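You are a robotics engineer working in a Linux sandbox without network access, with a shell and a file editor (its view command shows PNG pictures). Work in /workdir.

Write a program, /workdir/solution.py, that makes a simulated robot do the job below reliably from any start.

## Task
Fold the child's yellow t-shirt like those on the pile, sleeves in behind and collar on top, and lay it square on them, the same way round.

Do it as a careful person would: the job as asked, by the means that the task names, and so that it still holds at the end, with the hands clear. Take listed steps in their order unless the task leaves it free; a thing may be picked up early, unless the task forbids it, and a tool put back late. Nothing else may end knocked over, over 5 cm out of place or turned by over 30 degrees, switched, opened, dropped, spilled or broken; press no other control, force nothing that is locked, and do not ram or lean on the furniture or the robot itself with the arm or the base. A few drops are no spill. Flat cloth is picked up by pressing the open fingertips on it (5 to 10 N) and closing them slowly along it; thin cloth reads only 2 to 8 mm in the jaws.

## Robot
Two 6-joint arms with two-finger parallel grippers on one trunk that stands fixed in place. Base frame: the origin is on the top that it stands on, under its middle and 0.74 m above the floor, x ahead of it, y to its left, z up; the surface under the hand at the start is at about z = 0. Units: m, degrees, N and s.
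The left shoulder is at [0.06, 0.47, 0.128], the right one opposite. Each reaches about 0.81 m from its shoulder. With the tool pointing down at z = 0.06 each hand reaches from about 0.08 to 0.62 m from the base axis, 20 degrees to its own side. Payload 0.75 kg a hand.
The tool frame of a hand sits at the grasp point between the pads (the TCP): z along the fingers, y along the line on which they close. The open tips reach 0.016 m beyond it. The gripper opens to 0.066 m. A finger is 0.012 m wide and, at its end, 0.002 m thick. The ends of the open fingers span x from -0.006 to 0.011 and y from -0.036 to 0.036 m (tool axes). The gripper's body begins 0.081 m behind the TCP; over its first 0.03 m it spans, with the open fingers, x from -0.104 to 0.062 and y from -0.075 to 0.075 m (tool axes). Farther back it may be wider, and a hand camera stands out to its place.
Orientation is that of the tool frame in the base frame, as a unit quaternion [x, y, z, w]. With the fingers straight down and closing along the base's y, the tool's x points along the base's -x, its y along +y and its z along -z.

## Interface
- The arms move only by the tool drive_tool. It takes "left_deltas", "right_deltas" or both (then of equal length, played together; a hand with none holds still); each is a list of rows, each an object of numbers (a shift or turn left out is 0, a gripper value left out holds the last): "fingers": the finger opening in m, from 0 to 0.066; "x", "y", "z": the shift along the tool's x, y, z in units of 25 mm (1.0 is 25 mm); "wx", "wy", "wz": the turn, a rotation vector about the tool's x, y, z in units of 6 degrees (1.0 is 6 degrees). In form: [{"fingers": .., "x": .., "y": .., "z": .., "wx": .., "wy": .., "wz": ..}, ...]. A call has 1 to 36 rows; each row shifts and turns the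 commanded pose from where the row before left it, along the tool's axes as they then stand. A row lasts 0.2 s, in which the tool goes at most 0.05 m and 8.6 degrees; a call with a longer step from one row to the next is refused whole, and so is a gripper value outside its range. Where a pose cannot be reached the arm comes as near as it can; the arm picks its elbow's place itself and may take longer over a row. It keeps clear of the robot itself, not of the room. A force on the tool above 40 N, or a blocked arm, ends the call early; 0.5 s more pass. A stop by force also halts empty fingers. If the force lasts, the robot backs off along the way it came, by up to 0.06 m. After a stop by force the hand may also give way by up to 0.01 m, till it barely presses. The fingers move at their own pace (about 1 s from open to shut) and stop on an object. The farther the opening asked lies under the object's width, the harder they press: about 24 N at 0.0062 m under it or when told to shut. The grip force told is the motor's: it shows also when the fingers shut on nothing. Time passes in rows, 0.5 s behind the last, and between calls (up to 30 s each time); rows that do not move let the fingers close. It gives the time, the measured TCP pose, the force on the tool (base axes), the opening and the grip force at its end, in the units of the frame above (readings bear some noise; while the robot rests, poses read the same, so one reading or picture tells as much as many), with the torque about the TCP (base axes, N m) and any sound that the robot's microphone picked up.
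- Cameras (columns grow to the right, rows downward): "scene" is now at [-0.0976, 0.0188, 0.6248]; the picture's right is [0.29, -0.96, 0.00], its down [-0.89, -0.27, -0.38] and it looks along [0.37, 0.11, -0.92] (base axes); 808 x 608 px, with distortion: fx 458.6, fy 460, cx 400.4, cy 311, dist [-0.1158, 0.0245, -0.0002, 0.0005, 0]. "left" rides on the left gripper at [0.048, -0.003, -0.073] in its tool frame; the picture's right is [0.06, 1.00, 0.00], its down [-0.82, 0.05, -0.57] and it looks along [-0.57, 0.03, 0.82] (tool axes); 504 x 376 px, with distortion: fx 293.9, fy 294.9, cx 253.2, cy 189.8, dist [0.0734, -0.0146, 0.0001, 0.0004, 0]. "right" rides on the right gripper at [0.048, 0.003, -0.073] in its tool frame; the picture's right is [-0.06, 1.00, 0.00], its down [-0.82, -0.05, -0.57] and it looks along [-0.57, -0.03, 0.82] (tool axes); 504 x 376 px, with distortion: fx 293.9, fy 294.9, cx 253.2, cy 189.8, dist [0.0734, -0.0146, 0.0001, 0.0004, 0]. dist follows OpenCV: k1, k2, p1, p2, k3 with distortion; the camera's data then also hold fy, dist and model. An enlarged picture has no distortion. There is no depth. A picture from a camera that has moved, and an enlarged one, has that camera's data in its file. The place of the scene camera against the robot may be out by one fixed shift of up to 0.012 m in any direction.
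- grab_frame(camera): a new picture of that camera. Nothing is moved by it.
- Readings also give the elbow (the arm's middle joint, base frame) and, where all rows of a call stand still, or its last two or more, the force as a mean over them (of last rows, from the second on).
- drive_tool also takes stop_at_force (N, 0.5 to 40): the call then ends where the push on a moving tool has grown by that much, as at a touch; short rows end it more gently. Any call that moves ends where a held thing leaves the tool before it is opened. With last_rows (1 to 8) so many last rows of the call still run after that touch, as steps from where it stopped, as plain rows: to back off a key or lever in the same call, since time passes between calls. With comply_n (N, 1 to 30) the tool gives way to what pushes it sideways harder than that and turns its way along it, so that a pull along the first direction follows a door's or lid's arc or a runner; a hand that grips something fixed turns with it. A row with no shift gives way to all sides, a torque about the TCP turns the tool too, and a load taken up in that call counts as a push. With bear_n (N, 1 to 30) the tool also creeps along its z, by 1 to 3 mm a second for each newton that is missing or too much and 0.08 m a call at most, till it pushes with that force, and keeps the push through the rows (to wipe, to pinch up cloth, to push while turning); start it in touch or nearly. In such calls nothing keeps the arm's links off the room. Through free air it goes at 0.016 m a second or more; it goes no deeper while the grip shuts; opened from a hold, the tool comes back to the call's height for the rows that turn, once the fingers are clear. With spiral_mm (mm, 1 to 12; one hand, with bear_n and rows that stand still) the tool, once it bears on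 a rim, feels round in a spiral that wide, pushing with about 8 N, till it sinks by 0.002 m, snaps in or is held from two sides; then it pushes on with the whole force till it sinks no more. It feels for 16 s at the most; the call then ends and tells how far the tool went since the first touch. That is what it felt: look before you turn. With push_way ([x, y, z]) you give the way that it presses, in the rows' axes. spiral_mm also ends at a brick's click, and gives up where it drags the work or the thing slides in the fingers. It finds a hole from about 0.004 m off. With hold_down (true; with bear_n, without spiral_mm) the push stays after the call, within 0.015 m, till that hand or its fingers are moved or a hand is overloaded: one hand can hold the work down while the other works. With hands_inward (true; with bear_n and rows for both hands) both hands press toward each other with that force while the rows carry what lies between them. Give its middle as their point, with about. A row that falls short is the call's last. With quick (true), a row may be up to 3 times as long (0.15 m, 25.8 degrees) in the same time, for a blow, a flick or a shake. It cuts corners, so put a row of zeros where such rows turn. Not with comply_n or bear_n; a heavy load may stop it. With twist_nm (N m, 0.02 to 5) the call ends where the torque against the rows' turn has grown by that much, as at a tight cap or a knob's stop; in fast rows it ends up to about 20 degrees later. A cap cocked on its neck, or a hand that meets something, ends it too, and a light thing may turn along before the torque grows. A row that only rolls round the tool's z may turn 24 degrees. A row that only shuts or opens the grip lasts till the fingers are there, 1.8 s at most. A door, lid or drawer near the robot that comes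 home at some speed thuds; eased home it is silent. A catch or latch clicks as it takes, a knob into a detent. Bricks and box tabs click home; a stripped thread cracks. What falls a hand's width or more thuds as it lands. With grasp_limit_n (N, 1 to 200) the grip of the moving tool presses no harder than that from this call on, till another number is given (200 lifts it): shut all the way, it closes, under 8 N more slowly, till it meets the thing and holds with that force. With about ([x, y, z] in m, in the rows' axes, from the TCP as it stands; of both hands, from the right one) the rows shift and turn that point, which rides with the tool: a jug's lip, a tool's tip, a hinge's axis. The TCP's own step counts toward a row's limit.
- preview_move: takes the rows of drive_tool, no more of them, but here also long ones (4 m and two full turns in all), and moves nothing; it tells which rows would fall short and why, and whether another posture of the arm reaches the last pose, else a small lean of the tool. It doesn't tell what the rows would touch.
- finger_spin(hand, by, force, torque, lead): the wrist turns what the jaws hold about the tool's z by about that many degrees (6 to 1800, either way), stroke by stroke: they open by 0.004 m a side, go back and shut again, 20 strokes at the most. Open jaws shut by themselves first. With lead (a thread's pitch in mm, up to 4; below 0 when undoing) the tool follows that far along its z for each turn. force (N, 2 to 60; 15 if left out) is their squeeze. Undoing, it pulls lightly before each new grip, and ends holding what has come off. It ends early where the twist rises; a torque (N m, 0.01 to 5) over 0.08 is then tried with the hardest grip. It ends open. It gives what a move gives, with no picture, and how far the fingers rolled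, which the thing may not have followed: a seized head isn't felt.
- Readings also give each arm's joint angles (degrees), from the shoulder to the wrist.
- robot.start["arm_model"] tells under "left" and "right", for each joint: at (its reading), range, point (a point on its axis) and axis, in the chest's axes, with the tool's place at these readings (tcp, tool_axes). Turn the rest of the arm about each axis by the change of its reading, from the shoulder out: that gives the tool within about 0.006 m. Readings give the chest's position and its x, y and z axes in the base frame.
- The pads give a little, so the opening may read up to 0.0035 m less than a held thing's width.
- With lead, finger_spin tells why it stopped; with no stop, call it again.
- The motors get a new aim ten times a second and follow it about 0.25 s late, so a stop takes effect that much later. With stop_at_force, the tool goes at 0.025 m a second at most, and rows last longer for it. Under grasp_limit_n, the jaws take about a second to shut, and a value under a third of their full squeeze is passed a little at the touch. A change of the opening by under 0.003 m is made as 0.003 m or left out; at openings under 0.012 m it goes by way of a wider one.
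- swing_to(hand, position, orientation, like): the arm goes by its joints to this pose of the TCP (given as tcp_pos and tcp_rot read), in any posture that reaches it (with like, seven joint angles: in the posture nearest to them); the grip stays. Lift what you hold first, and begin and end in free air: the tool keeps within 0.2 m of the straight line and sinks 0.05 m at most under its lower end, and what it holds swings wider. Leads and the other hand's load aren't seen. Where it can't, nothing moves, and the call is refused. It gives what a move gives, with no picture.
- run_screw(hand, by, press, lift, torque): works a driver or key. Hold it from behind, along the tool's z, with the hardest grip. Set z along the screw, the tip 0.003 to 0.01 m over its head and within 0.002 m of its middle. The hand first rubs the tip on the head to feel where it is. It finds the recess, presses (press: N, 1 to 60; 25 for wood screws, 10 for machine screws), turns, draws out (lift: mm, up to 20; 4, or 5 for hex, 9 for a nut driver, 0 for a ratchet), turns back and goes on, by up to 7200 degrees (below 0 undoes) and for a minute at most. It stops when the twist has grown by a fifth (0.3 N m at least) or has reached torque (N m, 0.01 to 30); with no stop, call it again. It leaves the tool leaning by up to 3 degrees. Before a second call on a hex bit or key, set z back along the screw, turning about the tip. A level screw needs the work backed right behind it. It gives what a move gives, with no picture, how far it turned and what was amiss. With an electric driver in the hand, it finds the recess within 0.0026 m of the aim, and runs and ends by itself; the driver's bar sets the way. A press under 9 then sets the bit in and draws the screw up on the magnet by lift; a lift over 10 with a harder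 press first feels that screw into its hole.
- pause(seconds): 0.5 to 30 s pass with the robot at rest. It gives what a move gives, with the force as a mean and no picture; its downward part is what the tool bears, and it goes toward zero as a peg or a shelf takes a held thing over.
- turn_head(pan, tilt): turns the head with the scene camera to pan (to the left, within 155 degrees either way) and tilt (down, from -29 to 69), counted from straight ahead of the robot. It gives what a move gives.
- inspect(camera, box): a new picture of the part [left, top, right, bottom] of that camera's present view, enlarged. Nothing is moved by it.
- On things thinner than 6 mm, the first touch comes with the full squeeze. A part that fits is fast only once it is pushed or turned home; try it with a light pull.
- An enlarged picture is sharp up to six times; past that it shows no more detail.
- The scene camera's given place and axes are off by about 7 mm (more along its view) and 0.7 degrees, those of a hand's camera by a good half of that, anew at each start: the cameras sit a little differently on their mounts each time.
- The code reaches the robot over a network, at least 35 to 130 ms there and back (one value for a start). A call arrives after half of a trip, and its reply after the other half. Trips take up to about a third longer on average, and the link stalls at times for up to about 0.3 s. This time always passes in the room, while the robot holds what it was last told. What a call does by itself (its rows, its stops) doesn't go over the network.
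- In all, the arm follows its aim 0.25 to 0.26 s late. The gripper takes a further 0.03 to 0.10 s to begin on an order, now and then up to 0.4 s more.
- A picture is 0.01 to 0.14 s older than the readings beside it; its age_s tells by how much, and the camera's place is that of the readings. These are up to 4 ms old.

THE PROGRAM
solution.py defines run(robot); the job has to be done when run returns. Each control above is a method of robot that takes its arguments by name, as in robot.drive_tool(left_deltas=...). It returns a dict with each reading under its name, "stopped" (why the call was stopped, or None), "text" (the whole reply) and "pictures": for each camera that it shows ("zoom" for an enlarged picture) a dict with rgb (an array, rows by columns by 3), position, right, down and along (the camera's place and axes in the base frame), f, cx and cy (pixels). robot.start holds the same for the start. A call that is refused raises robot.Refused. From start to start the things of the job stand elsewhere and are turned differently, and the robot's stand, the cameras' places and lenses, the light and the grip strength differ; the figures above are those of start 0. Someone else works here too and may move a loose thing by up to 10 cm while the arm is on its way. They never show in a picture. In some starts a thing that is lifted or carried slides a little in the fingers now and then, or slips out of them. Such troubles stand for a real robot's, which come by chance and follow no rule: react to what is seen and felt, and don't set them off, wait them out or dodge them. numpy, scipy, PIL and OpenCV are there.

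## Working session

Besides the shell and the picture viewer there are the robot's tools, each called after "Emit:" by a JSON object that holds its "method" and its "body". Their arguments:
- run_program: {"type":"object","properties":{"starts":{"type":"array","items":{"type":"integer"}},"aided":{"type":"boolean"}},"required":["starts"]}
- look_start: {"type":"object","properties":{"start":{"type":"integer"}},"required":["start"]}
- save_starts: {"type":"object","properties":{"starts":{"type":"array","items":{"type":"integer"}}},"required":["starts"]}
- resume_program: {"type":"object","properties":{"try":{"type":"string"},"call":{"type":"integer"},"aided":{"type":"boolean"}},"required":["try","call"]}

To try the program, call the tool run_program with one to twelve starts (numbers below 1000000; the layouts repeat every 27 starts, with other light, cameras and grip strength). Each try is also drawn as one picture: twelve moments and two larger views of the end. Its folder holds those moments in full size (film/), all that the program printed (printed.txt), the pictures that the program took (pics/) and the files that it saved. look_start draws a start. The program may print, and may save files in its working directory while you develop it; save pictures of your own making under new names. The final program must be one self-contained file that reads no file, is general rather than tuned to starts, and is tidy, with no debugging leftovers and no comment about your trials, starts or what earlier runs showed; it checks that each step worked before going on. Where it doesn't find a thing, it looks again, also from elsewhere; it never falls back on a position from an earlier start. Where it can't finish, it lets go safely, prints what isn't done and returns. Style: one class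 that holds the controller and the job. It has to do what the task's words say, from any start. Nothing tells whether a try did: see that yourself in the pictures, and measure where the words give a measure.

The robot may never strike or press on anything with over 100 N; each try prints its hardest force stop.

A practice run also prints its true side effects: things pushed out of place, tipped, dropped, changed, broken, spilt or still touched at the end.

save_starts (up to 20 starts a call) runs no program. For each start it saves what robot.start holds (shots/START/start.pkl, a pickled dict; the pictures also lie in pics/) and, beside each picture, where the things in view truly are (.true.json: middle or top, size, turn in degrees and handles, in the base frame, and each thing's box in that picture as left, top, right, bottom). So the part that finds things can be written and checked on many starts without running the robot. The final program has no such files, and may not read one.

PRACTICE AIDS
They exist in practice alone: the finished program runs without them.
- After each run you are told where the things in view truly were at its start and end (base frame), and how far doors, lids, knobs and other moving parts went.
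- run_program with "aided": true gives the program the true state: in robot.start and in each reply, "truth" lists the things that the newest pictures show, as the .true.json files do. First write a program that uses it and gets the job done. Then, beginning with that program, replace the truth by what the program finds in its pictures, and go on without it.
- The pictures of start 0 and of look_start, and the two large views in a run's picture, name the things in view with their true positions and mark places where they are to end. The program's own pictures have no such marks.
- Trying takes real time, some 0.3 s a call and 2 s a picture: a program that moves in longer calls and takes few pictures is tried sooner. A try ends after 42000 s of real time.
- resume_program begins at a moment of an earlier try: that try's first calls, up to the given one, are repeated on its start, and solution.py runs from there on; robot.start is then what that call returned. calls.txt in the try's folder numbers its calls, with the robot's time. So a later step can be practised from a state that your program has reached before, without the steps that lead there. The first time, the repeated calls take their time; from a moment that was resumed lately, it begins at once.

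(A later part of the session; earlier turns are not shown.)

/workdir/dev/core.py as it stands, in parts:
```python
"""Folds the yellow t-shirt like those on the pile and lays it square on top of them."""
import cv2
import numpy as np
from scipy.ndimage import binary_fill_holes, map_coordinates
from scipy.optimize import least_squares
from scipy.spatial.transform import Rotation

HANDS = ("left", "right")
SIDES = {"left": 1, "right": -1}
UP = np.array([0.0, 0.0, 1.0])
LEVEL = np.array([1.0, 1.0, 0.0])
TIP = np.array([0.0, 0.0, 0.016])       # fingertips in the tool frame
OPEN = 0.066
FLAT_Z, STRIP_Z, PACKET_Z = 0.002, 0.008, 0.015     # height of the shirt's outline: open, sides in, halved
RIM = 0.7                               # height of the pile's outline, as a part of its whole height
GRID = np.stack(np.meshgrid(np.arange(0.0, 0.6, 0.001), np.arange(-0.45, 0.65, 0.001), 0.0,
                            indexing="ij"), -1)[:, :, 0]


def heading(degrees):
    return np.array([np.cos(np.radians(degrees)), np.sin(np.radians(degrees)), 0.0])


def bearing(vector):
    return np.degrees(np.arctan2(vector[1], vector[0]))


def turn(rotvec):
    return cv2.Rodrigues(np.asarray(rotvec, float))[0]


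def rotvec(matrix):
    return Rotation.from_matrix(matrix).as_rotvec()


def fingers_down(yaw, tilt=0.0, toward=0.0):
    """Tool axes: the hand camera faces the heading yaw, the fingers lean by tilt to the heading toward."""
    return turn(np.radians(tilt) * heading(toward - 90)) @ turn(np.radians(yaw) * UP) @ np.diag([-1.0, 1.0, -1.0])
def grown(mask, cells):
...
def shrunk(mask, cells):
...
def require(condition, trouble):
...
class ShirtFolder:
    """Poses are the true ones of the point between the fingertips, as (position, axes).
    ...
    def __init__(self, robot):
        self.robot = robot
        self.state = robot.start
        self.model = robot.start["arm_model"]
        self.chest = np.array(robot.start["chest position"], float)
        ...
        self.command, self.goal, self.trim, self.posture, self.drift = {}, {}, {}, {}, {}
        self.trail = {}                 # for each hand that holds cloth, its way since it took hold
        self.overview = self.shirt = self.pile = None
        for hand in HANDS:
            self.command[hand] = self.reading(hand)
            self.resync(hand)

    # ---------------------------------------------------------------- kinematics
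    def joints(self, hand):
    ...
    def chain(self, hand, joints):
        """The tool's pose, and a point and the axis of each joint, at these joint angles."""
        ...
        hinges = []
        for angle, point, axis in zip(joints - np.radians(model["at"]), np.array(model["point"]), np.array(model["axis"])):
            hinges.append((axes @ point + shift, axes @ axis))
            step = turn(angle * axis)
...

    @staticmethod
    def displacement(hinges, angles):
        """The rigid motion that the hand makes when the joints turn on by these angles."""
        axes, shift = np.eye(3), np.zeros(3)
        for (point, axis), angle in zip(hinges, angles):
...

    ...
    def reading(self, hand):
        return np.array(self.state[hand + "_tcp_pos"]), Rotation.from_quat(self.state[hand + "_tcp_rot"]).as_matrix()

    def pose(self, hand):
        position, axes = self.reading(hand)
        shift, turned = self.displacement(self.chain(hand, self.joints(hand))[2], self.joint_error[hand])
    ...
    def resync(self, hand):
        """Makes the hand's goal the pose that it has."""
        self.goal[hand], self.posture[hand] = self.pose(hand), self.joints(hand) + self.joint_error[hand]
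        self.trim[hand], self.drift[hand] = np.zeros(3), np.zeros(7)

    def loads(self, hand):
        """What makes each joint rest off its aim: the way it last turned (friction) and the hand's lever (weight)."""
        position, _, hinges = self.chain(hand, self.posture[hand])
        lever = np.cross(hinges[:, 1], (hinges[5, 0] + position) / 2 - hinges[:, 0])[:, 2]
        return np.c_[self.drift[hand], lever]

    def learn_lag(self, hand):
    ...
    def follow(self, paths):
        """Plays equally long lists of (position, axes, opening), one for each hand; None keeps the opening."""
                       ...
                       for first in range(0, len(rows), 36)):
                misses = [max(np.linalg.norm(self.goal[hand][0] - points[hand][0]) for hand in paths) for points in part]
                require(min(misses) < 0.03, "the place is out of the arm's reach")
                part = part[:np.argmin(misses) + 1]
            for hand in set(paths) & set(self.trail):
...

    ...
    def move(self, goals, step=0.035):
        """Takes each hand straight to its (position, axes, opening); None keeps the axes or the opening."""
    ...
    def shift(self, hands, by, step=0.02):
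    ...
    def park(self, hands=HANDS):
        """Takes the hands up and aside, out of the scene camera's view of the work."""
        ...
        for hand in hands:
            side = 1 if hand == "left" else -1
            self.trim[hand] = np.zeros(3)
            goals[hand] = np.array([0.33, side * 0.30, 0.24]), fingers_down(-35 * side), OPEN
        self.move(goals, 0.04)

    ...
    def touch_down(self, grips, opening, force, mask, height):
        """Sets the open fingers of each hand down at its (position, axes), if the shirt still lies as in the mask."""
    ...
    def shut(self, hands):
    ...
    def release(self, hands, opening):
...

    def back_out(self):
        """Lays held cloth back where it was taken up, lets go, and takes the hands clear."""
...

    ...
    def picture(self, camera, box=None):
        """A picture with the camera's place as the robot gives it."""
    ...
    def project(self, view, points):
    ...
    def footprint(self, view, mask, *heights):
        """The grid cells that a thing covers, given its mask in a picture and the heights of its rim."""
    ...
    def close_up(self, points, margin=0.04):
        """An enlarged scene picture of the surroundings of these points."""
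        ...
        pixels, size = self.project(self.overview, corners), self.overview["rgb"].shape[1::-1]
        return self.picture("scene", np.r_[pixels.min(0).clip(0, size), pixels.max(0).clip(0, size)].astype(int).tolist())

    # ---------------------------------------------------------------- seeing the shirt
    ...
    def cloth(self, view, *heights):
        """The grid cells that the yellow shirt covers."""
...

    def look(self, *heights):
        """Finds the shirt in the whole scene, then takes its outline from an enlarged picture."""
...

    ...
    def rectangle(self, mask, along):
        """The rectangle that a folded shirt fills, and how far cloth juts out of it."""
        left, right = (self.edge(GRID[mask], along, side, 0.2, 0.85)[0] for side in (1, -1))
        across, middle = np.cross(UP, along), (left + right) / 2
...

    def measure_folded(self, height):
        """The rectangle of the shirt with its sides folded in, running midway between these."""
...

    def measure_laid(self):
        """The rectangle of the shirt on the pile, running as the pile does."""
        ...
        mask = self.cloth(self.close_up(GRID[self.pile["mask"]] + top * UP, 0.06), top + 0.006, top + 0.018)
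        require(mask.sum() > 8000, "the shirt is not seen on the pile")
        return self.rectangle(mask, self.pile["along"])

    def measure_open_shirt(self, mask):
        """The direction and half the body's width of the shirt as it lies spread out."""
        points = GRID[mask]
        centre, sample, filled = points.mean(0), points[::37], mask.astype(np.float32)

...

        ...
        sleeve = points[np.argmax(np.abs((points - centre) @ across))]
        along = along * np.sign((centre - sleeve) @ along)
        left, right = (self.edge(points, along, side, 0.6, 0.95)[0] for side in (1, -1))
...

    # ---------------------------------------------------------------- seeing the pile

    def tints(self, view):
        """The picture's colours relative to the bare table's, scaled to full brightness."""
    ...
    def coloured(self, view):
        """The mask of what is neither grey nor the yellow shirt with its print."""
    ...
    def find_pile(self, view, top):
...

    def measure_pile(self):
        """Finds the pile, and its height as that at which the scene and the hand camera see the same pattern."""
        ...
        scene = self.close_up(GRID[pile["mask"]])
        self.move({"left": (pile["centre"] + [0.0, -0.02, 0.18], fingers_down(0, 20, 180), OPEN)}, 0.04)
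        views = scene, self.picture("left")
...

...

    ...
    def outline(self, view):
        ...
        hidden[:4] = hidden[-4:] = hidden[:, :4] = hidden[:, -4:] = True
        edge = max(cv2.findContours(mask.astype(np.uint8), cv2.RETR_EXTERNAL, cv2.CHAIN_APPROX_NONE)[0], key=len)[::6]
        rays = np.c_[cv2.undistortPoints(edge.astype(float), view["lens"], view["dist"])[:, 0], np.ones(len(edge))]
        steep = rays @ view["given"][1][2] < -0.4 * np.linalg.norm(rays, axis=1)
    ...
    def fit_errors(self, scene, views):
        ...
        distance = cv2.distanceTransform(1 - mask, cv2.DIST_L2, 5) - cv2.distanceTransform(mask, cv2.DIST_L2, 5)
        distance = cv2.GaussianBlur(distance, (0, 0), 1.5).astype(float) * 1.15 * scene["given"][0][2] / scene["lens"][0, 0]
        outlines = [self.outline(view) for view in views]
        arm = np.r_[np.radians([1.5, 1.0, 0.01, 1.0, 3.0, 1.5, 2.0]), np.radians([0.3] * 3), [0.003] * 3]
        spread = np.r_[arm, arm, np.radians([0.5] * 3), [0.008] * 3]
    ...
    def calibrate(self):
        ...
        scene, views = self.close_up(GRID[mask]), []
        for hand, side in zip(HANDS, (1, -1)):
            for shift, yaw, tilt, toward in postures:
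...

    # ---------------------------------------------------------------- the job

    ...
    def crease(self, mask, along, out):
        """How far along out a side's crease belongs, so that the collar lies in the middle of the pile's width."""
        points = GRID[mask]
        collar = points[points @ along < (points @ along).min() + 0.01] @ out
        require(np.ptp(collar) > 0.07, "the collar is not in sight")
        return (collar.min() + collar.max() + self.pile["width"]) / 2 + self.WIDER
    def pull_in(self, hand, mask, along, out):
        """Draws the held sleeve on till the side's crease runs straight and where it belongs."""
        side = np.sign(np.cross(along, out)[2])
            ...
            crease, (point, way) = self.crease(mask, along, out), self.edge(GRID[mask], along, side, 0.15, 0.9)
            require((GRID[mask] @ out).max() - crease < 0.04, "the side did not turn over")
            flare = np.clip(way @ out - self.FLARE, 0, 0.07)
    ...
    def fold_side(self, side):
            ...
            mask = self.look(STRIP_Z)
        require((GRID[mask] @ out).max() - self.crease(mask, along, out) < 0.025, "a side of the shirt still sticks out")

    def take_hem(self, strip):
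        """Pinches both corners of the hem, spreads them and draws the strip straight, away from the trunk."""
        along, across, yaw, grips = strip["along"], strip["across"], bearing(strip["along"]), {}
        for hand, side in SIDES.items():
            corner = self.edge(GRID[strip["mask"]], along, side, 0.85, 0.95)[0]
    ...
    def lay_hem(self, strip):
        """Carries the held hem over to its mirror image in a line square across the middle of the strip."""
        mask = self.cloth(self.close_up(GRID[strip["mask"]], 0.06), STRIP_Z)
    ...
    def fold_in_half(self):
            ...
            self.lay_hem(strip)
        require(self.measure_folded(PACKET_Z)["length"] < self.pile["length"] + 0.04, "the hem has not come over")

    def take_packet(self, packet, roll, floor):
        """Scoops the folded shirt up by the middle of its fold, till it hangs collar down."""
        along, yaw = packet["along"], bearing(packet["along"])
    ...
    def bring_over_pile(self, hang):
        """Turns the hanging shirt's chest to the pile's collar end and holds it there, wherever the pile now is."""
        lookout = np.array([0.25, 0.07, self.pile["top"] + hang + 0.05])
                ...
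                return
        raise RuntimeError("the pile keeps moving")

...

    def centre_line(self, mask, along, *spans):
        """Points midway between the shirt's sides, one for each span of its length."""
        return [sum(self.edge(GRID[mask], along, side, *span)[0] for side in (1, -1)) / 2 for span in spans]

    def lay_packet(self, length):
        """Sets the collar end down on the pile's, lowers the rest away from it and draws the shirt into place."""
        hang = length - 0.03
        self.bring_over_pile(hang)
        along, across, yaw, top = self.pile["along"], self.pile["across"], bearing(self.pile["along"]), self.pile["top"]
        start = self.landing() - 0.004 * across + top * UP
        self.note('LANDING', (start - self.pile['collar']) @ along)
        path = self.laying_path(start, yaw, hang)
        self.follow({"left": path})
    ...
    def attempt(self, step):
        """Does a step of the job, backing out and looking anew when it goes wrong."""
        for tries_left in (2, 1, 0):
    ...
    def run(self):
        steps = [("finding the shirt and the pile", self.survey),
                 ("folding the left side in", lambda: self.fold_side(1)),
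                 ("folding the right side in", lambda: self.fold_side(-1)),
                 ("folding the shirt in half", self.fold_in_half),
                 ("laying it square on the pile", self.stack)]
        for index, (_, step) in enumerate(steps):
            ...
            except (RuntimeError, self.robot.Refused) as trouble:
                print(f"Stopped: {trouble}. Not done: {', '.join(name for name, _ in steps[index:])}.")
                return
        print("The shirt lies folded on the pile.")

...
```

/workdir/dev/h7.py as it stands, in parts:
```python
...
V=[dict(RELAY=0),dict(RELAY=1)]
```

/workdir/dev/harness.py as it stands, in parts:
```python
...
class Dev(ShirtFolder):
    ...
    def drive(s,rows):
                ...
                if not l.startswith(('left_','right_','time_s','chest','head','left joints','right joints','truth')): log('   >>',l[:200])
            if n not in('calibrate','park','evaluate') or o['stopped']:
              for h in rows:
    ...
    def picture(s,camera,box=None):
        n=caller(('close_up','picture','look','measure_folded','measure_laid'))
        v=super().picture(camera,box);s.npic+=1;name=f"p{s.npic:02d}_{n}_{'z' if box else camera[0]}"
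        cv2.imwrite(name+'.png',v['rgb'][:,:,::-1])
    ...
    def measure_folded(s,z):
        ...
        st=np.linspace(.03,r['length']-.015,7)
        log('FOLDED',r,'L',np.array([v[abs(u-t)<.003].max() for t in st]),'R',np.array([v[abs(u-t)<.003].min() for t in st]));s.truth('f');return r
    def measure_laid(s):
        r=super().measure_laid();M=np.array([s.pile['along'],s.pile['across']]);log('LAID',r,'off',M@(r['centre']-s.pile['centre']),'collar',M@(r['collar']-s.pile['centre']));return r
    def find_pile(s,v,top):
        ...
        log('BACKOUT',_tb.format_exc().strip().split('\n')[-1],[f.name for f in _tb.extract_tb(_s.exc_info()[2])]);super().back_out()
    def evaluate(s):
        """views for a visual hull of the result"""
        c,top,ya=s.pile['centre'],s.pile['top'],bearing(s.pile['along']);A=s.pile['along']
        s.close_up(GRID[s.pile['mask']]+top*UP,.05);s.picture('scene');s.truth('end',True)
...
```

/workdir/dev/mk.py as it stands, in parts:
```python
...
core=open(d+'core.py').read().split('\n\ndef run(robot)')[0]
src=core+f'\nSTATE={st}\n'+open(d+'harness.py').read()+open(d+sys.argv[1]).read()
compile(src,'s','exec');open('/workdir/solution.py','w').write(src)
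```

```bash
cd /workdir/dev; cp core.py core_022.py; cat > edit1.py <<'EOF'
s=open('core_022.py').read()
def rep(a,b,n=1):
    global s
    assert s.count(a)==n,(s.count(a),a)
    s=s.replace(a,b)
def between(a,b,new):
    global s
    i=s.index(a);j=s.index(b,i) if b else len(s)
    s=s[:i]+new+s[j:]

between('"""Folds the yellow','def heading(','''"""Folds the yellow t-shirt like those on the pile and lays it square on top of them.

The shirt lies face down. Its sides are folded in and its hem is brought over to the shoulders. The packet is
then lifted by its fold, turned round as it hangs, and laid out chest up on the pile.
"""
from contextlib import suppress

import cv2
import numpy as np
from scipy.ndimage import binary_fill_holes, map_coordinates
from scipy.optimize import least_squares
from scipy.spatial.transform import Rotation

HANDS = ("left", "right")
SIDES = {"left": 1, "right": -1}
UP = np.array([0.0, 0.0, 1.0])
LEVEL = np.array([1.0, 1.0, 0.0])
TIP = np.array([0.0, 0.0, 0.016])       # fingertips in the tool frame
OPEN = 0.066
HEAD_POSES = ((15, 56), (0, 60), (30, 52), (-20, 56), (15, 45))     # pan and tilt to look from
GRID = np.stack(np.meshgrid(np.arange(0.0, 0.6, 0.001), np.arange(-0.45, 0.65, 0.001), 0.0,
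                            indexing="ij"), -1)[:, :, 0]            # the table in millimetre cells

FLAT_Z, STRIP_Z, PACKET_Z = 0.002, 0.008, 0.015     # height of the shirt's outline: open, sides in, halved
RIM = 0.7                               # height of the pile's outline, as a part of its whole height
SLEEVE_SLACK = 0.078                    # a sleeve is carried this much short of its mirror image, then drawn on
FLARE = 0.015                           # slope by which a side's crease may run outward toward the hem
HEM_INSET, SIDE_INSET = 0.013, 0.016    # where the hem's corners are pinched
FOLD_ALLOWANCE = 0.016                  # the chest half gets this much more than half of the length
SCOOP_TILT, SCOOP_OPENING = 25, 0.063   # the fingers as they take the packet by its fold
DRAG = 0.022                            # the collar lands this far short of its place, so that drawing smooths it
BASE_CLEARANCE = 0.105                  # least distance of the hanging shirt from the axis of the arm's base
EDGE_TOLERANCE, JUT_TOLERANCE, TWIST_TOLERANCE = 0.025, 0.015, 12
GRIP_SIDE, LAND_SIDE, END_SIDE, SKEW_GAIN = 0.003, -0.003, -0.009, 0.0


''')
rep('''        self.trail = {}                 # for each hand that holds cloth, its way since it took hold
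        self.overview = self.shirt = self.pile = None
        for hand in HANDS:
            self.command[hand] = self.reading(hand)
            self.resync(hand)
''','''        self.trail = {}                 # for each hand that holds cloth, the poses by which to put it back
        self.overview = self.shirt = self.pile = None
        for hand in HANDS:
            self.restart(hand)
''')
rep('''        self.state = robot.start
''','''        self.troubles = (RuntimeError, ValueError, robot.Refused)
        self.state = robot.start
''')
rep('''        for angle, point, axis in zip(joints - np.radians(model["at"]), np.array(model["point"]), np.array(model["axis"])):
''','''        angles = joints - np.radians(model["at"])
        for angle, point, axis in zip(angles, np.array(model["point"]), np.array(model["axis"])):
''')
rep('''        return np.array(self.state[hand + "_tcp_pos"]), Rotation.from_quat(self.state[hand + "_tcp_rot"]).as_matrix()

    def pose(self, hand):
''','''        """The tool's pose as the motors tell it."""
        return np.array(self.state[hand + "_tcp_pos"]), Rotation.from_quat(self.state[hand + "_tcp_rot"]).as_matrix()

    def pose(self, hand):
        """The fingertips' pose with the arm's errors taken out."""
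''')
rep('''        self.trim[hand], self.drift[hand] = np.zeros(3), np.zeros(7)

''','''        self.trim[hand], self.drift[hand] = np.zeros(3), np.zeros(7)

    def restart(self, hand):
        """Goes on from where the hand is, as the robot's own rows do after a stop."""
        self.command[hand] = self.reading(hand)
        self.resync(hand)

''')
rep('''                misses = [max(np.linalg.norm(self.goal[hand][0] - points[hand][0]) for hand in paths) for points in part]
''','''                misses = [max(np.linalg.norm(self.goal[hand][0] - points[hand][0]) for hand in paths)
                          for points in part]
''')
rep('''                self.command[hand] = self.reading(hand)
                self.resync(hand)
        require(not''','''                self.restart(hand)
        require(not''')
rep('''            side = 1 if hand == "left" else -1
            self.trim[hand] = np.zeros(3)
            goals[hand] = np.array([0.33, side * 0.30, 0.24]), fingers_down(-35 * side), OPEN
''','''            self.trim[hand] = np.zeros(3)
            goals[hand] = np.array([0.33, SIDES[hand] * 0.30, 0.24]), fingers_down(-35 * SIDES[hand]), OPEN
''')
between('    def back_out(self):','    @staticmethod\n    def arch','''    def withdraw(self, hand):
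        """Lifts an empty hand and parks it, going by its joints where the straight way is barred."""
        try:
            self.shift([hand], np.clip(0.24 - self.goal[hand][0][2], 0, 0.09) * UP)
            self.park([hand])
        except self.troubles:
            start = self.robot.start
            self.state = self.robot.swing_to(hand=hand, position=start[hand + "_tcp_pos"],
                                             orientation=start[hand + "_tcp_rot"], like=start[hand + "_joint angles"])
            self.restart(hand)
            self.park([hand])

    def back_out(self):
        """Lays held cloth back where it was taken up, lets go, and takes the hands clear."""
        trails, self.trail = self.trail, {}
        if any(map(self.holds, trails)):
            with suppress(*self.troubles):
                self.follow({hand: [(*pose, None) for pose in trail[::-1]] for hand, trail in trails.items()})
        with suppress(*self.troubles):
            self.release(HANDS, 0.03)
        for hand in HANDS:
            self.withdraw(hand)

''')
rep('''        return self.picture("scene", np.r_[pixels.min(0).clip(0, size), pixels.max(0).clip(0, size)].astype(int).tolist())
''','''        box = np.r_[pixels.min(0).clip(0, size), pixels.max(0).clip(0, size)]
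        return self.picture("scene", box.astype(int).tolist())

    def in_view(self, points):
        """Whether the points keep clear of the overview's border."""
        pixels = self.project(self.overview, points)
        return (pixels > 4).all() and (pixels < np.subtract(self.overview["rgb"].shape[1::-1], 5)).all()

    def search(self, find):
        """Runs find on a new overview of the scene, turning the head elsewhere for as long as it fails."""
        for pan, tilt in HEAD_POSES[1:] + HEAD_POSES[:1]:
            self.overview = self.picture("scene")
            try:
                return find()
            except self.troubles as trouble:
                missing = trouble
            self.state = self.robot.turn_head(pan=pan, tilt=tilt)
        raise missing
''')
between('    def look(self, *heights):','    @staticmethod\n    def edge','''    def find_shirt(self, height):
        """Finds the shirt in the overview, then takes its outline from an enlarged picture."""
        points = GRID[self.cloth(self.overview, height)] + height * UP
        require(len(points) > 8000 and self.in_view(points), "the yellow shirt is not in sight")
        return self.cloth(self.close_up(points), height)

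    def look(self, height):
        return self.search(lambda: self.find_shirt(height))

''')
between('    def measure_folded(self, height):','    def measure_laid','''    def centre_line(self, mask, along, *spans):
        """Points midway between the shirt's sides, one for each span of its length."""
        return [sum(self.edge(GRID[mask], along, side, *span)[0] for side in SIDES.values()) / 2 for span in spans]

    def measure_folded(self, mask):
        """The rectangle of the shirt with its sides folded in, running midway between these."""
        along = self.shirt["along"]
        for _ in range(3):
            along = heading(bearing(sum(self.edge(GRID[mask], along, side, 0.2, 0.85)[1] for side in SIDES.values())))
        return self.rectangle(mask, along)

''')
rep('''    def measure_open_shirt(self, mask):
        """The direction and half the body's width of the shirt as it lies spread out."""
''','''    @staticmethod
    def measure_open_shirt(mask):
        """How the spread shirt lies: it runs along its line of symmetry, away from the sleeves."""
''')
between('''        along = along * np.sign((centre - sleeve) @ along)''','    # ---------------------------------------------------------------- seeing the pile','''        return dict(along=along * np.sign((centre - sleeve) @ along), floor=0.0, chest_up=False)

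''')
between('    def measure_pile(self):','        self.move({"left": (pile["centre"] + [0.0','''    def sight_pile(self, top):
        """Finds the pile in the overview; gives it with an enlarged picture of it."""
        points = GRID[self.find_pile(self.overview, top)["mask"]]
        require(self.in_view(points), "the pile of folded shirts is not wholly in sight")
        view = self.close_up(points)
        return self.find_pile(view, top), view

    def pile_moved(self):
        """Whether the pile's colour shows beside the place where it was measured."""
        view, pile = self.picture("scene"), self.pile
        alike = np.linalg.norm(self.tints(view) - pile["tint"], axis=2) < 0.12
        seen = self.footprint(view, self.coloured(view) & alike, RIM * pile["top"])
        return (shrunk(seen, 3) & grown(pile["mask"], 100) & ~grown(pile["mask"], 8)).sum() > 300

    def measure_pile(self):
        """Finds the pile, and its height as that at which the scene and the hand camera see the same pattern."""
        pile, scene = self.search(lambda: self.sight_pile(0.03))
''')
rep('''        edge = max(cv2.findContours(mask.astype(np.uint8), cv2.RETR_EXTERNAL, cv2.CHAIN_APPROX_NONE)[0], key=len)[::6]
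''','''        contours = cv2.findContours(mask.astype(np.uint8), cv2.RETR_EXTERNAL, cv2.CHAIN_APPROX_NONE)[0]
        edge = max(contours, key=len)[::6]
''')
rep('''        distance = cv2.GaussianBlur(distance, (0, 0), 1.5).astype(float) * 1.15 * scene["given"][0][2] / scene["lens"][0, 0]
''','''        pixel_size = 1.15 * scene["given"][0][2] / scene["lens"][0, 0]
        distance = cv2.GaussianBlur(distance, (0, 0), 1.5).astype(float) * pixel_size
''')
rep('''        arm = np.r_[np.radians([1.5''','''        # The expected size of each error: an arm's joints, then its camera's turn and shift; last the scene camera.
        arm = np.r_[np.radians([1.5''')
rep('for hand, side in zip(HANDS, (1, -1)):','for hand, side in SIDES.items():')
rep('''left, right = (self.edge(GRID[mask], along, side, 0.2, 0.85)[0] for side in (1, -1))''','''left, right = (self.edge(GRID[mask], along, side, 0.2, 0.85)[0] for side in SIDES.values())''')
between('    # ---------------------------------------------------------------- the job',None,open('job.txt').read())
open('core.py','w').write(s)
EOF
cat > job.txt <<'EOF'
    def survey(self):
        """Brings shirt and pile into one view, calibrates the arms on the shirt, and measures both."""
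        self.park()
        self.state = self.robot.turn_head(pan=HEAD_POSES[0][0], tilt=HEAD_POSES[0][1])
        self.search(lambda: (self.measure_open_shirt(self.find_shirt(FLAT_Z)), self.find_pile(self.overview, 0.03)))
        self.calibrate()
        self.shirt = self.measure_open_shirt(self.look(FLAT_Z))
        self.pile = self.measure_pile()

    # ---------------------------------------------------------------- folding the sides in

    def crease(self, mask, along, out):
        """How far along out a side's crease belongs, so that the collar lies in the middle of the pile's width."""
        points = GRID[mask]
        collar = points[points @ along < (points @ along).min() + 0.01] @ out
        require(np.ptp(collar) > 0.07, "the collar is not in sight")
        return (collar.min() + collar.max() + self.pile["width"]) / 2 - 0.002

    def overhang(self, mask, along, out):
        """How far the cloth reaches beyond where a side's crease belongs."""
        return (GRID[mask] @ out).max() - self.crease(mask, along, out)

    def carry_sleeve(self, hand, mask, along, out):
        """Pinches the cloth that reaches farthest in the direction out, and carries it over the shirt's back."""
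        yaw, way = bearing(out), heading(bearing(out - 0.27 * along))
        grip = GRID[mask][np.argmax(GRID[mask] @ way)] - 0.008 * way
        end = grip - (2 * (grip @ out - self.crease(mask, along, out)) - SLEEVE_SLACK) * out - 0.005 * along
        self.touch_down({hand: (grip, fingers_down(yaw, 40, yaw))}, 0.03, 5.0, mask, FLAT_Z)
        self.shut([hand])
        # Swinging out toward the hem turns the whole side over with the sleeve; the lean keeps the wrist bent.
        arch = self.arch(grip + 0.008 * UP, end + 0.035 * UP, 0.08, 14, 0.035 * along)
        self.follow({hand: [(point, fingers_down(yaw, 40 + 10 * part, yaw - 20 * SIDES[hand] * part), None)
                            for point, part in arch]})

    def pull_in(self, hand, mask, along, out):
        """Draws the held sleeve on till the side's crease runs straight and where it belongs."""
        for _ in range(2):
            mask = self.cloth(self.close_up(GRID[mask]), STRIP_Z)
            require(self.overhang(mask, along, out) < 0.04, "the side did not turn over")
            point, way = self.edge(GRID[mask], along, -SIDES[hand], 0.15, 0.9)
            flare = np.clip(way @ out - FLARE, 0, 0.07)
            wide = np.clip(point @ out - self.crease(mask, along, out) - 0.085 * flare, 0, 0.02)
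            if wide < 0.002 and flare < 0.012:
                return
            self.shift([hand], -1.7 * wide * out - 0.2 * flare * along, 0.008)

    def smooth_cuff(self, hand, along, out, height):
        """Lets the sleeve go and strokes its curled cuff out flat, with the fingertips at this height."""
        yaw, cuff = bearing(out), self.goal[hand][0] * LEVEL + 0.01 * along
        self.release([hand], OPEN)
        self.move({hand: (cuff + 0.07 * UP, fingers_down(yaw, 30, yaw - 10 * SIDES[hand]), None)}, 0.02)
        self.move({hand: (cuff + 0.065 * UP + 0.04 * out, None, 0.02)}, 0.02)
        self.move({hand: (cuff + 0.033 * UP + 0.034 * out, None, None)}, 0.015)
        self.move({hand: (cuff + height * UP + 0.016 * out, None, None)}, 0.01)
        self.move({hand: (cuff + height * UP - 0.075 * out, None, None)}, 0.015)
        self.move({hand: (cuff + 0.09 * UP - 0.075 * out, fingers_down(yaw, 15, yaw), None)}, 0.025)
        self.park([hand])

    def fold_side(self, hand, stroke_height):
        """Folds in the side of the shirt that lies across from this hand."""
        mask = self.look(FLAT_Z)
        along = max((self.edge(GRID[mask], self.shirt["along"], side, 0.55, 0.92)[1] for side in SIDES.values()),
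                    key=self.shirt["along"].dot)
        out = -SIDES[hand] * np.cross(UP, along)
        if self.overhang(mask, along, out) > 0.025:
            self.carry_sleeve(hand, mask, along, out)
            self.pull_in(hand, mask, along, out)
            self.smooth_cuff(hand, along, out, stroke_height)
            mask = self.look(STRIP_Z)
        require(self.overhang(mask, along, out) < 0.025, "a side of the shirt still sticks out")

    # ---------------------------------------------------------------- folding in half

    def take_hem(self, strip):
        """Pinches both corners of the hem, spreads them and draws the strip straight, away from the trunk."""
        along, across, yaw, grips = strip["along"], strip["across"], bearing(strip["along"]), {}
        for hand, side in SIDES.items():
            corner = self.edge(GRID[strip["mask"]], along, side, 0.85, 0.95)[0]
            grip = corner + ((strip["end"] - corner) @ along - HEM_INSET) * along - SIDE_INSET * side * across
            grips[hand] = grip, fingers_down(yaw + 90 * side, 15, yaw - 90 * side)
        self.touch_down(grips, 0.036, 4.0, strip["mask"], STRIP_Z)
        self.shut(HANDS)
        draw = np.clip(0.11 - strip["collar"][0], 0.01, 0.05) * along + 0.012 * UP
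        self.move({hand: (grips[hand][0] + draw + 0.008 * side * across, None, None)
                   for hand, side in SIDES.items()}, 0.015)

    def lay_hem(self, strip):
        """Carries the held hem over to its mirror image in a line square across the middle of the strip."""
        mask = self.cloth(self.close_up(GRID[strip["mask"]], 0.06), STRIP_Z)
        shoulders, waist = self.centre_line(mask, strip["along"], (0.12, 0.26), (0.43, 0.57))
        along = heading(bearing(waist - shoulders))
        across = np.cross(UP, along)
        collar = shoulders + ((GRID[mask] - shoulders) @ along).min() * along
        middle = collar + (strip["length"] / 2 + FOLD_ALLOWANCE) * along
        apart = (self.goal["left"][0] - self.goal["right"][0]) @ across
        paths = {}
        for hand, side in SIDES.items():
            start, axes = self.goal[hand]
            end = middle - ((start - middle) @ along) * along + side * apart / 2 * across + 0.04 * UP
            paths[hand] = [(point, axes, None) for point, _ in self.arch(start, end, 0.14, 20)]
        self.follow(paths)
        self.release(HANDS, 0.045)
        self.shift(HANDS, 0.07 * UP - 0.02 * along)
        self.park()

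    def fold_in_half(self):
        longest = self.pile["length"] + 0.04
        strip = self.measure_folded(self.look(STRIP_Z))
        if strip["length"] > longest:
            self.take_hem(strip)
            self.lay_hem(strip)
        require(self.measure_folded(self.look(PACKET_Z))["length"] < longest, "the hem has not come over")

    # ---------------------------------------------------------------- laying it on the pile

    @staticmethod
    def laying_path(collar, yaw, roll, length):
        """The hand's poses from holding the packet hanging over this place to having it laid out from there."""
        return [(collar + (length - 0.055) * np.sin(angle) ** 1.3 * heading(yaw)
                 + (0.02 + (length - 0.04) * np.cos(angle)) * UP,
                 fingers_down(yaw + roll, 35 + 30 * angle / np.pi, yaw + 180))
                for angle in np.linspace(0, np.pi / 2, 13)]

    def take_packet(self, packet):
        """Scoops the folded shirt up by the middle of its fold, till it hangs collar down."""
        along, yaw, floor = packet["along"], bearing(packet["along"]), self.shirt["floor"]
        side = 1 if self.shirt["chest_up"] else -1      # the same finger always gets the chest's side
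        axes, lean = fingers_down(yaw + 90 * side, SCOOP_TILT, yaw + 180), np.radians(SCOOP_TILT)
        grip = packet["end"] + (0.004 - SCOOP_OPENING / 2 * np.cos(lean)) * along + floor * UP
        grip += GRIP_SIDE * side * packet["across"]
        self.touch_down({"left": (grip, axes)}, SCOOP_OPENING, 3.0, packet["mask"], floor + PACKET_Z)
        start, sink = self.goal["left"][0], -SCOOP_OPENING / 2 * np.sin(lean) * UP - 0.006 * along
        self.follow({"left": [(start + sink * part, axes, SCOOP_OPENING * (1 - part))
                              for part in (0.25, 0.5, 0.72, 1.0)]})
        self.shut(["left"])
        self.follow({"left": [(grip + (0.01 + 0.21 * np.sin(angle)) * UP - (0.096 - 0.09 * np.cos(angle)) * along,
                               fingers_down(yaw + 90 * side, SCOOP_TILT * (1 - angle / np.pi * 2), yaw + 180), None)
                              for angle in np.linspace(0, np.pi / 2, 11)[1:]]})
        # If it has to go back, it is laid out again rather than lowered in a heap.
        back = self.laying_path(packet["collar"] + floor * UP, yaw, 90 * side, packet["length"])
        self.trail["left"] = back[::-1] + [(back[0][0] + 0.05 * UP, back[0][1]), self.goal["left"]]

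    def landing(self):
        """Where the collar is set down: short of its place on the pile, but clear of the arm's own base."""
        pile, base = self.pile, self.chain("left", self.joints("left"))[2][0, 0] * LEVEL
        places = [pile["collar"] + step * pile["along"] + LAND_SIDE * pile["across"]
                  for step in np.arange(-DRAG, 0.02, 0.002)]
        return next((place for place in places if np.linalg.norm(place - base) > BASE_CLEARANCE), places[-1])

    def bring_over_pile(self, length):
        """Turns the hanging shirt's chest to the pile's collar end and holds it there, wherever the pile now is."""
        lookout = np.array([0.25, 0.07, self.pile["top"] + length + 0.02])
        for _ in range(3):
            self.move({"left": (lookout, fingers_down(0), None)}, 0.03)
            self.pile = self.search(lambda: self.sight_pile(self.pile["top"]))[0]
            yaw = bearing(self.pile["along"])
            self.move({"left": (lookout + [0.02, 0.08, 0], fingers_down(min(yaw + 90, 80)), None)}, 0.03)
            self.move({"left": (self.landing() + lookout[2] * UP, fingers_down(yaw + 90, 35, yaw + 180), None)}, 0.025)
            if not self.pile_moved():
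                return
        raise RuntimeError("the pile keeps moving")

    def draw_into_place(self, length):
        """Draws the laid shirt on by its fold till it lies over the middle of the pile."""
        along, across, centre = self.pile["along"], self.pile["across"], self.pile["centre"]
        for _ in range(4):
            laid = self.measure_laid()
            short = (centre - laid["collar"]) @ along - length / 2 + 0.002
            if short < 0.004:
                return
            near, far = self.centre_line(laid["mask"], along, (0.2, 0.38), (0.62, 0.8))
            skew = (far - near) @ across - 0.002
            aside = (1 - SKEW_GAIN) * ((centre - self.goal["left"][0]) @ across + END_SIDE) - SKEW_GAIN * 1.6 * skew
            pull = min(short, 0.025)
            self.shift(["left"], pull * along + np.clip(aside, -pull / 3, pull / 3) * across, 0.008)

    def lay_packet(self, length):
        """Sets the collar end down, lowers the rest away from it, draws the shirt into place and lets go."""
        along, yaw, top = self.pile["along"], bearing(self.pile["along"]), self.pile["top"]
        self.follow({"left": [(*pose, None) for pose in self.laying_path(self.landing() + top * UP, yaw, 90, length)]})
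        self.draw_into_place(length)
        self.release(["left"], 0.03)
        self.shirt = dict(along=along, floor=top, chest_up=True)
        clear = self.goal["left"][0] + 0.035 * along + 0.015 * UP
        self.move({"left": (clear, fingers_down(yaw + 90, 42, yaw + 180), None)}, 0.012)
        self.move({"left": (clear + 0.1 * UP, fingers_down(yaw + 90), None)}, 0.03)
        self.park(["left"])

    def view_stack(self):
        """Looks straight down on the pile with the hand's camera; gives the rectangle of the shirt on it."""
        above = self.pile["centre"] + (self.pile["top"] + 0.27) * UP
        self.move({"left": (above + 0.02 * heading(0), fingers_down(0, 24, 180), OPEN)}, 0.04)
        mask = self.cloth(self.picture("left"), self.pile["top"] + PACKET_Z)
        self.park(["left"])
        require(mask.sum() > 8000, "the shirt is not seen on the pile")
        return self.measure_folded(mask)

    def size_gap(self, folded):
        return np.abs([folded[extent] - self.pile[extent] for extent in ("length", "width")])

    def stack(self):
        """Takes the packet from where it lies and lays it on the pile."""
        packet = self.measure_folded(self.look(self.shirt["floor"] + PACKET_Z))
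        require(self.size_gap(packet).max() < 0.05, "the shirt no longer lies folded")
        self.take_packet(packet)
        self.bring_over_pile(packet["length"])
        self.lay_packet(packet["length"])
        require(not self.pile_moved(), "the pile was moved")
        self.laid = laid = self.view_stack()
        offset = np.abs([(laid["centre"] - self.pile["centre"]) @ self.pile[way] for way in ("along", "across")])
        require(offset.max() < 0.02 and laid["along"] @ self.pile["along"] > np.cos(np.radians(TWIST_TOLERANCE)),
                "the shirt does not lie square on the pile")

    # ---------------------------------------------------------------- the job

    def check_neatness(self):
        require(self.size_gap(self.laid).max() < EDGE_TOLERANCE, "its size differs from that of the other shirts")
        require(self.laid["jut"] < JUT_TOLERANCE, "some of its cloth sticks out")

    def attempt(self, step):
        """Does a step of the job, backing out and looking anew when it goes wrong."""
        for tries_left in (2, 1, 0):
            try:
                return step()
            except self.troubles:
                self.back_out()
                if not tries_left:
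                    raise

    def run(self):
        steps = [("finding the shirt and the pile", self.survey),
                 ("folding the left side in", lambda: self.fold_side("right", 0.018)),
                 ("folding the right side in", lambda: self.fold_side("left", 0.021)),
                 ("folding the shirt in half", self.fold_in_half),
                 ("laying it square on the pile", self.stack)]
        for index, (_, step) in enumerate(steps):
            try:
                self.attempt(step)
            except self.troubles as trouble:
                print(f"Stopped: {trouble}. Not done: {', '.join(name for name, _ in steps[index:])}.")
                return
        try:
            self.check_neatness()
            print("The shirt lies folded on the pile.")
        except RuntimeError as trouble:
            print(f"The shirt lies on the pile, but is not folded neatly: {trouble}.")


def run(robot):
    ShirtFolder(robot).run()
EOF
python3 edit1.py && python3 -c "import core" && awk 'length>120{print FILENAME": "FNR": "length}' core.py; wc core.py; cat rep.py | head -40
```

```text
  854  5471 47496 core.py
"""rep.py run what: montage over all starts of a run"""
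import sys,glob,re,ast,json
from tv import *
run,what=sys.argv[1:3];D=sorted(glob.glob(f'/workdir/runs/{run}_start*'),key=lambda d:int(d.split('start')[-1]))
def pick(d,pat,i):
    f=sorted(glob.glob(f'{d}/p*_{pat}.png'),key=lambda f:int(os.path.basename(f)[1:].split('_')[0]));return f[i] if f and -len(f)<=i<len(f) else None
def label(im,d,t=''): cv2.putText(im,d.split('start')[-1]+' '+t,(4,16),0,.55,(255,255,255),1,cv2.LINE_AA);return im
def truth(d,tag):
    return [ast.literal_eval(l.split(' ',2)[2]) for l in open(d+'/log.txt') if l.startswith('TRUTH '+tag)]
def inpile(d,f,z,res=.0008,n=330):
    T=[t for t in truth(d,'end') if 'pink' in t['name']][0];j,v=loadv(f);A=heading(T['yaw']-90);B=np.cross(UP,A);c=np.array(T['centre'])*LEVEL
    g=(n/2-np.arange(n))*res;P=c+g[:,None,None]*A+g[None,:,None]*B+z*UP;uv=j.project(v,P).astype(np.float32)
    im=cv2.remap(np.ascontiguousarray(v['rgb'][:,:,::-1]),uv[...,0],uv[...,1],cv2.INTER_CUBIC)
    for m,col in((0,(255,0,0)),(.025,(0,0,255))): cv2.rectangle(im,(int(n/2-(.0815+m)/res),int(n/2-(.089+m)/res)),(int(n/2+(.0815+m)/res),int(n/2+(.089+m)/res)),col)
    return im
ims=[]
for d in D:
    if what=='strip': f=pick(d,'fold_in_half_z',0);im=f and top(f,(.04,.45),(-.12,.16),.008,.00105)
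    if what=='pack': f=pick(d,'stack_z',0);im=f and top(f,(.06,.33),(-.12,.15),.015,.001)
    if what=='end': f=pick(d,'evaluate_z',int(sys.argv[3]) if sys.argv[3:] else 0);im=f and cv2.resize(cv2.imread(f),(400,300),interpolation=cv2.INTER_AREA)
    if what=='over': f=pick(d,'evaluate_l',int(sys.argv[3]) if sys.argv[3:] else 0);im=f and inpile(d,f,.057)
    if what=='pic': f=pick(d,sys.argv[3],int(sys.argv[4]));im=f and cv2.resize(cv2.imread(f),(400,300),interpolation=cv2.INTER_AREA)
    if what=='sum':
        L=open(d+'/log.txt').read();print(d.split('start')[-1],L.split('\n')[0][:70],'| grips',' '.join(re.findall(r' shut .* op ([\d.]+)',L)),'| top',[int(t['top_z']*1e3) for t in truth(d,'') if 'top_z' in t],'|',[(int(float(a)*1e3),int(float(b)*1e3),c) for a,b,c in re.findall(r'FOLDED length=(\S+) width=(\S+).* ang=(\S+)',L)[:2]],'| short',L.count('>>'),re.findall('BACKOUT (.*)',L),[p for p in re.findall('PRINT (.*)',L) if not p.startswith('The shirt lies')])
        E=truth(d,'end')
        if E:
            T=[t for t in E if 'pink' in t['name']][0];Y=[t for t in E if 'yellow' in t['name']][0];A=heading(T['yaw']-90);M=np.array([A,np.cross(UP,A)]);f=lambda p:((np.array(p)-T['centre'])@M.T*1e3).round().astype(int).tolist()
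            print('     centre',f(Y['centre']),'corners',f(Y['corners']),'neck',f(Y['neck']),Y['lies_open'])
        continue
    if f: ims.append(label(np.ascontiguousarray(im),d))
if ims: mont(ims,4 if what in('end','pic') else 6 if what!='over' else 4,ims[0].shape[1],f'/workdir/m_{what}.png')
```

```bash
cd /workdir/dev; sed -i 's/^GRIP_SIDE, LAND_SIDE, END_SIDE, SKEW_GAIN = .*/GRIP_SIDE, LAND_SIDE, END_SIDE, SKEW_GAIN = 0.003, -0.001, -0.007, 0.0/' core.py
python3 - <<'E'
s=open('harness.py').read()
s=s.replace("('close_up','picture','look','measure_folded','measure_laid')","('close_up','picture','look','search','find_shirt','sight_pile','measure_laid')")
s=s.replace("name=f\"p{s.npic:02d}_{n}_","n={'view_stack':'evaluate'}.get(n,n);name=f\"p{s.npic:02d}_{n}_")
s=s.replace("log('FOLDED',r,","log('OVER' if s.shirt['chest_up'] else 'FOLDED',r,")
s=s.replace("not in('calibrate','park','evaluate')","not in('calibrate','park','evaluate','view_stack')")
s=s.replace("'collar',M@(r['collar']-s.pile['centre']));return r","'collar',M@(r['collar']-s.pile['centre']),'skew',-np.subtract(*s.centre_line(r['mask'],M[0],(.2,.38),(.62,.8)))@M[1]);return r")
i=s.index('    def evaluate(s):')
s=s[:i]+'''    def evaluate(s):
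        s.close_up(GRID[s.pile['mask']]+s.pile['top']*UP,.05);s.picture('scene');s.truth('end',True)
'''
open('harness.py','w').write(s)
E
cat > base.py <<'E'
class X(Dev):
    def fold_side(s,hand,h):
        s.checkpoint('open' if hand=='right' else 'one');super().fold_side(hand,h)
    def fold_in_half(s):
        s.checkpoint('two');super().fold_in_half()
    def stack(s):
        s.checkpoint('half');super().stack()
def run(robot):
    import os
    s=X(robot);v=V[int(os.getcwd().split('start')[-1].split('_')[0])%len(V)];log(v);globals().update(v);s.run()
    if s.pile: s.evaluate()
E
cp base.py h8.py; echo "V=[dict(SKEW_GAIN=0.0,DRAG=.022),dict(SKEW_GAIN=0.6,DRAG=.022),dict(SKEW_GAIN=0.0,DRAG=.034),dict(SKEW_GAIN=0.6,DRAG=.034)]" >> h8.py; python3 mk.py h8.py
python3 - <<'E'
for s in (163,170,171,190,197,198,162,164,165,167,168,172): print(s,s%27,s%4)
E
sed -i "s/ lay_packe l \\\\S+/ (?:lay_packe|draw_into) l \\\\S+/" reg.py; grep -n "lay_packe" reg.py
```

```text
163 1 3
170 8 2
171 9 3
190 1 2
197 8 1
198 9 2
162 0 2
164 2 0
165 3 1
167 5 3
168 6 0
172 10 0
9:    hs=[vec(x) for x in re.findall(r' (?:lay_packe|draw_into) l \S+ \S+ \[(.*?)\]',L.split(' release l')[-2])];h=hs[-1]
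```

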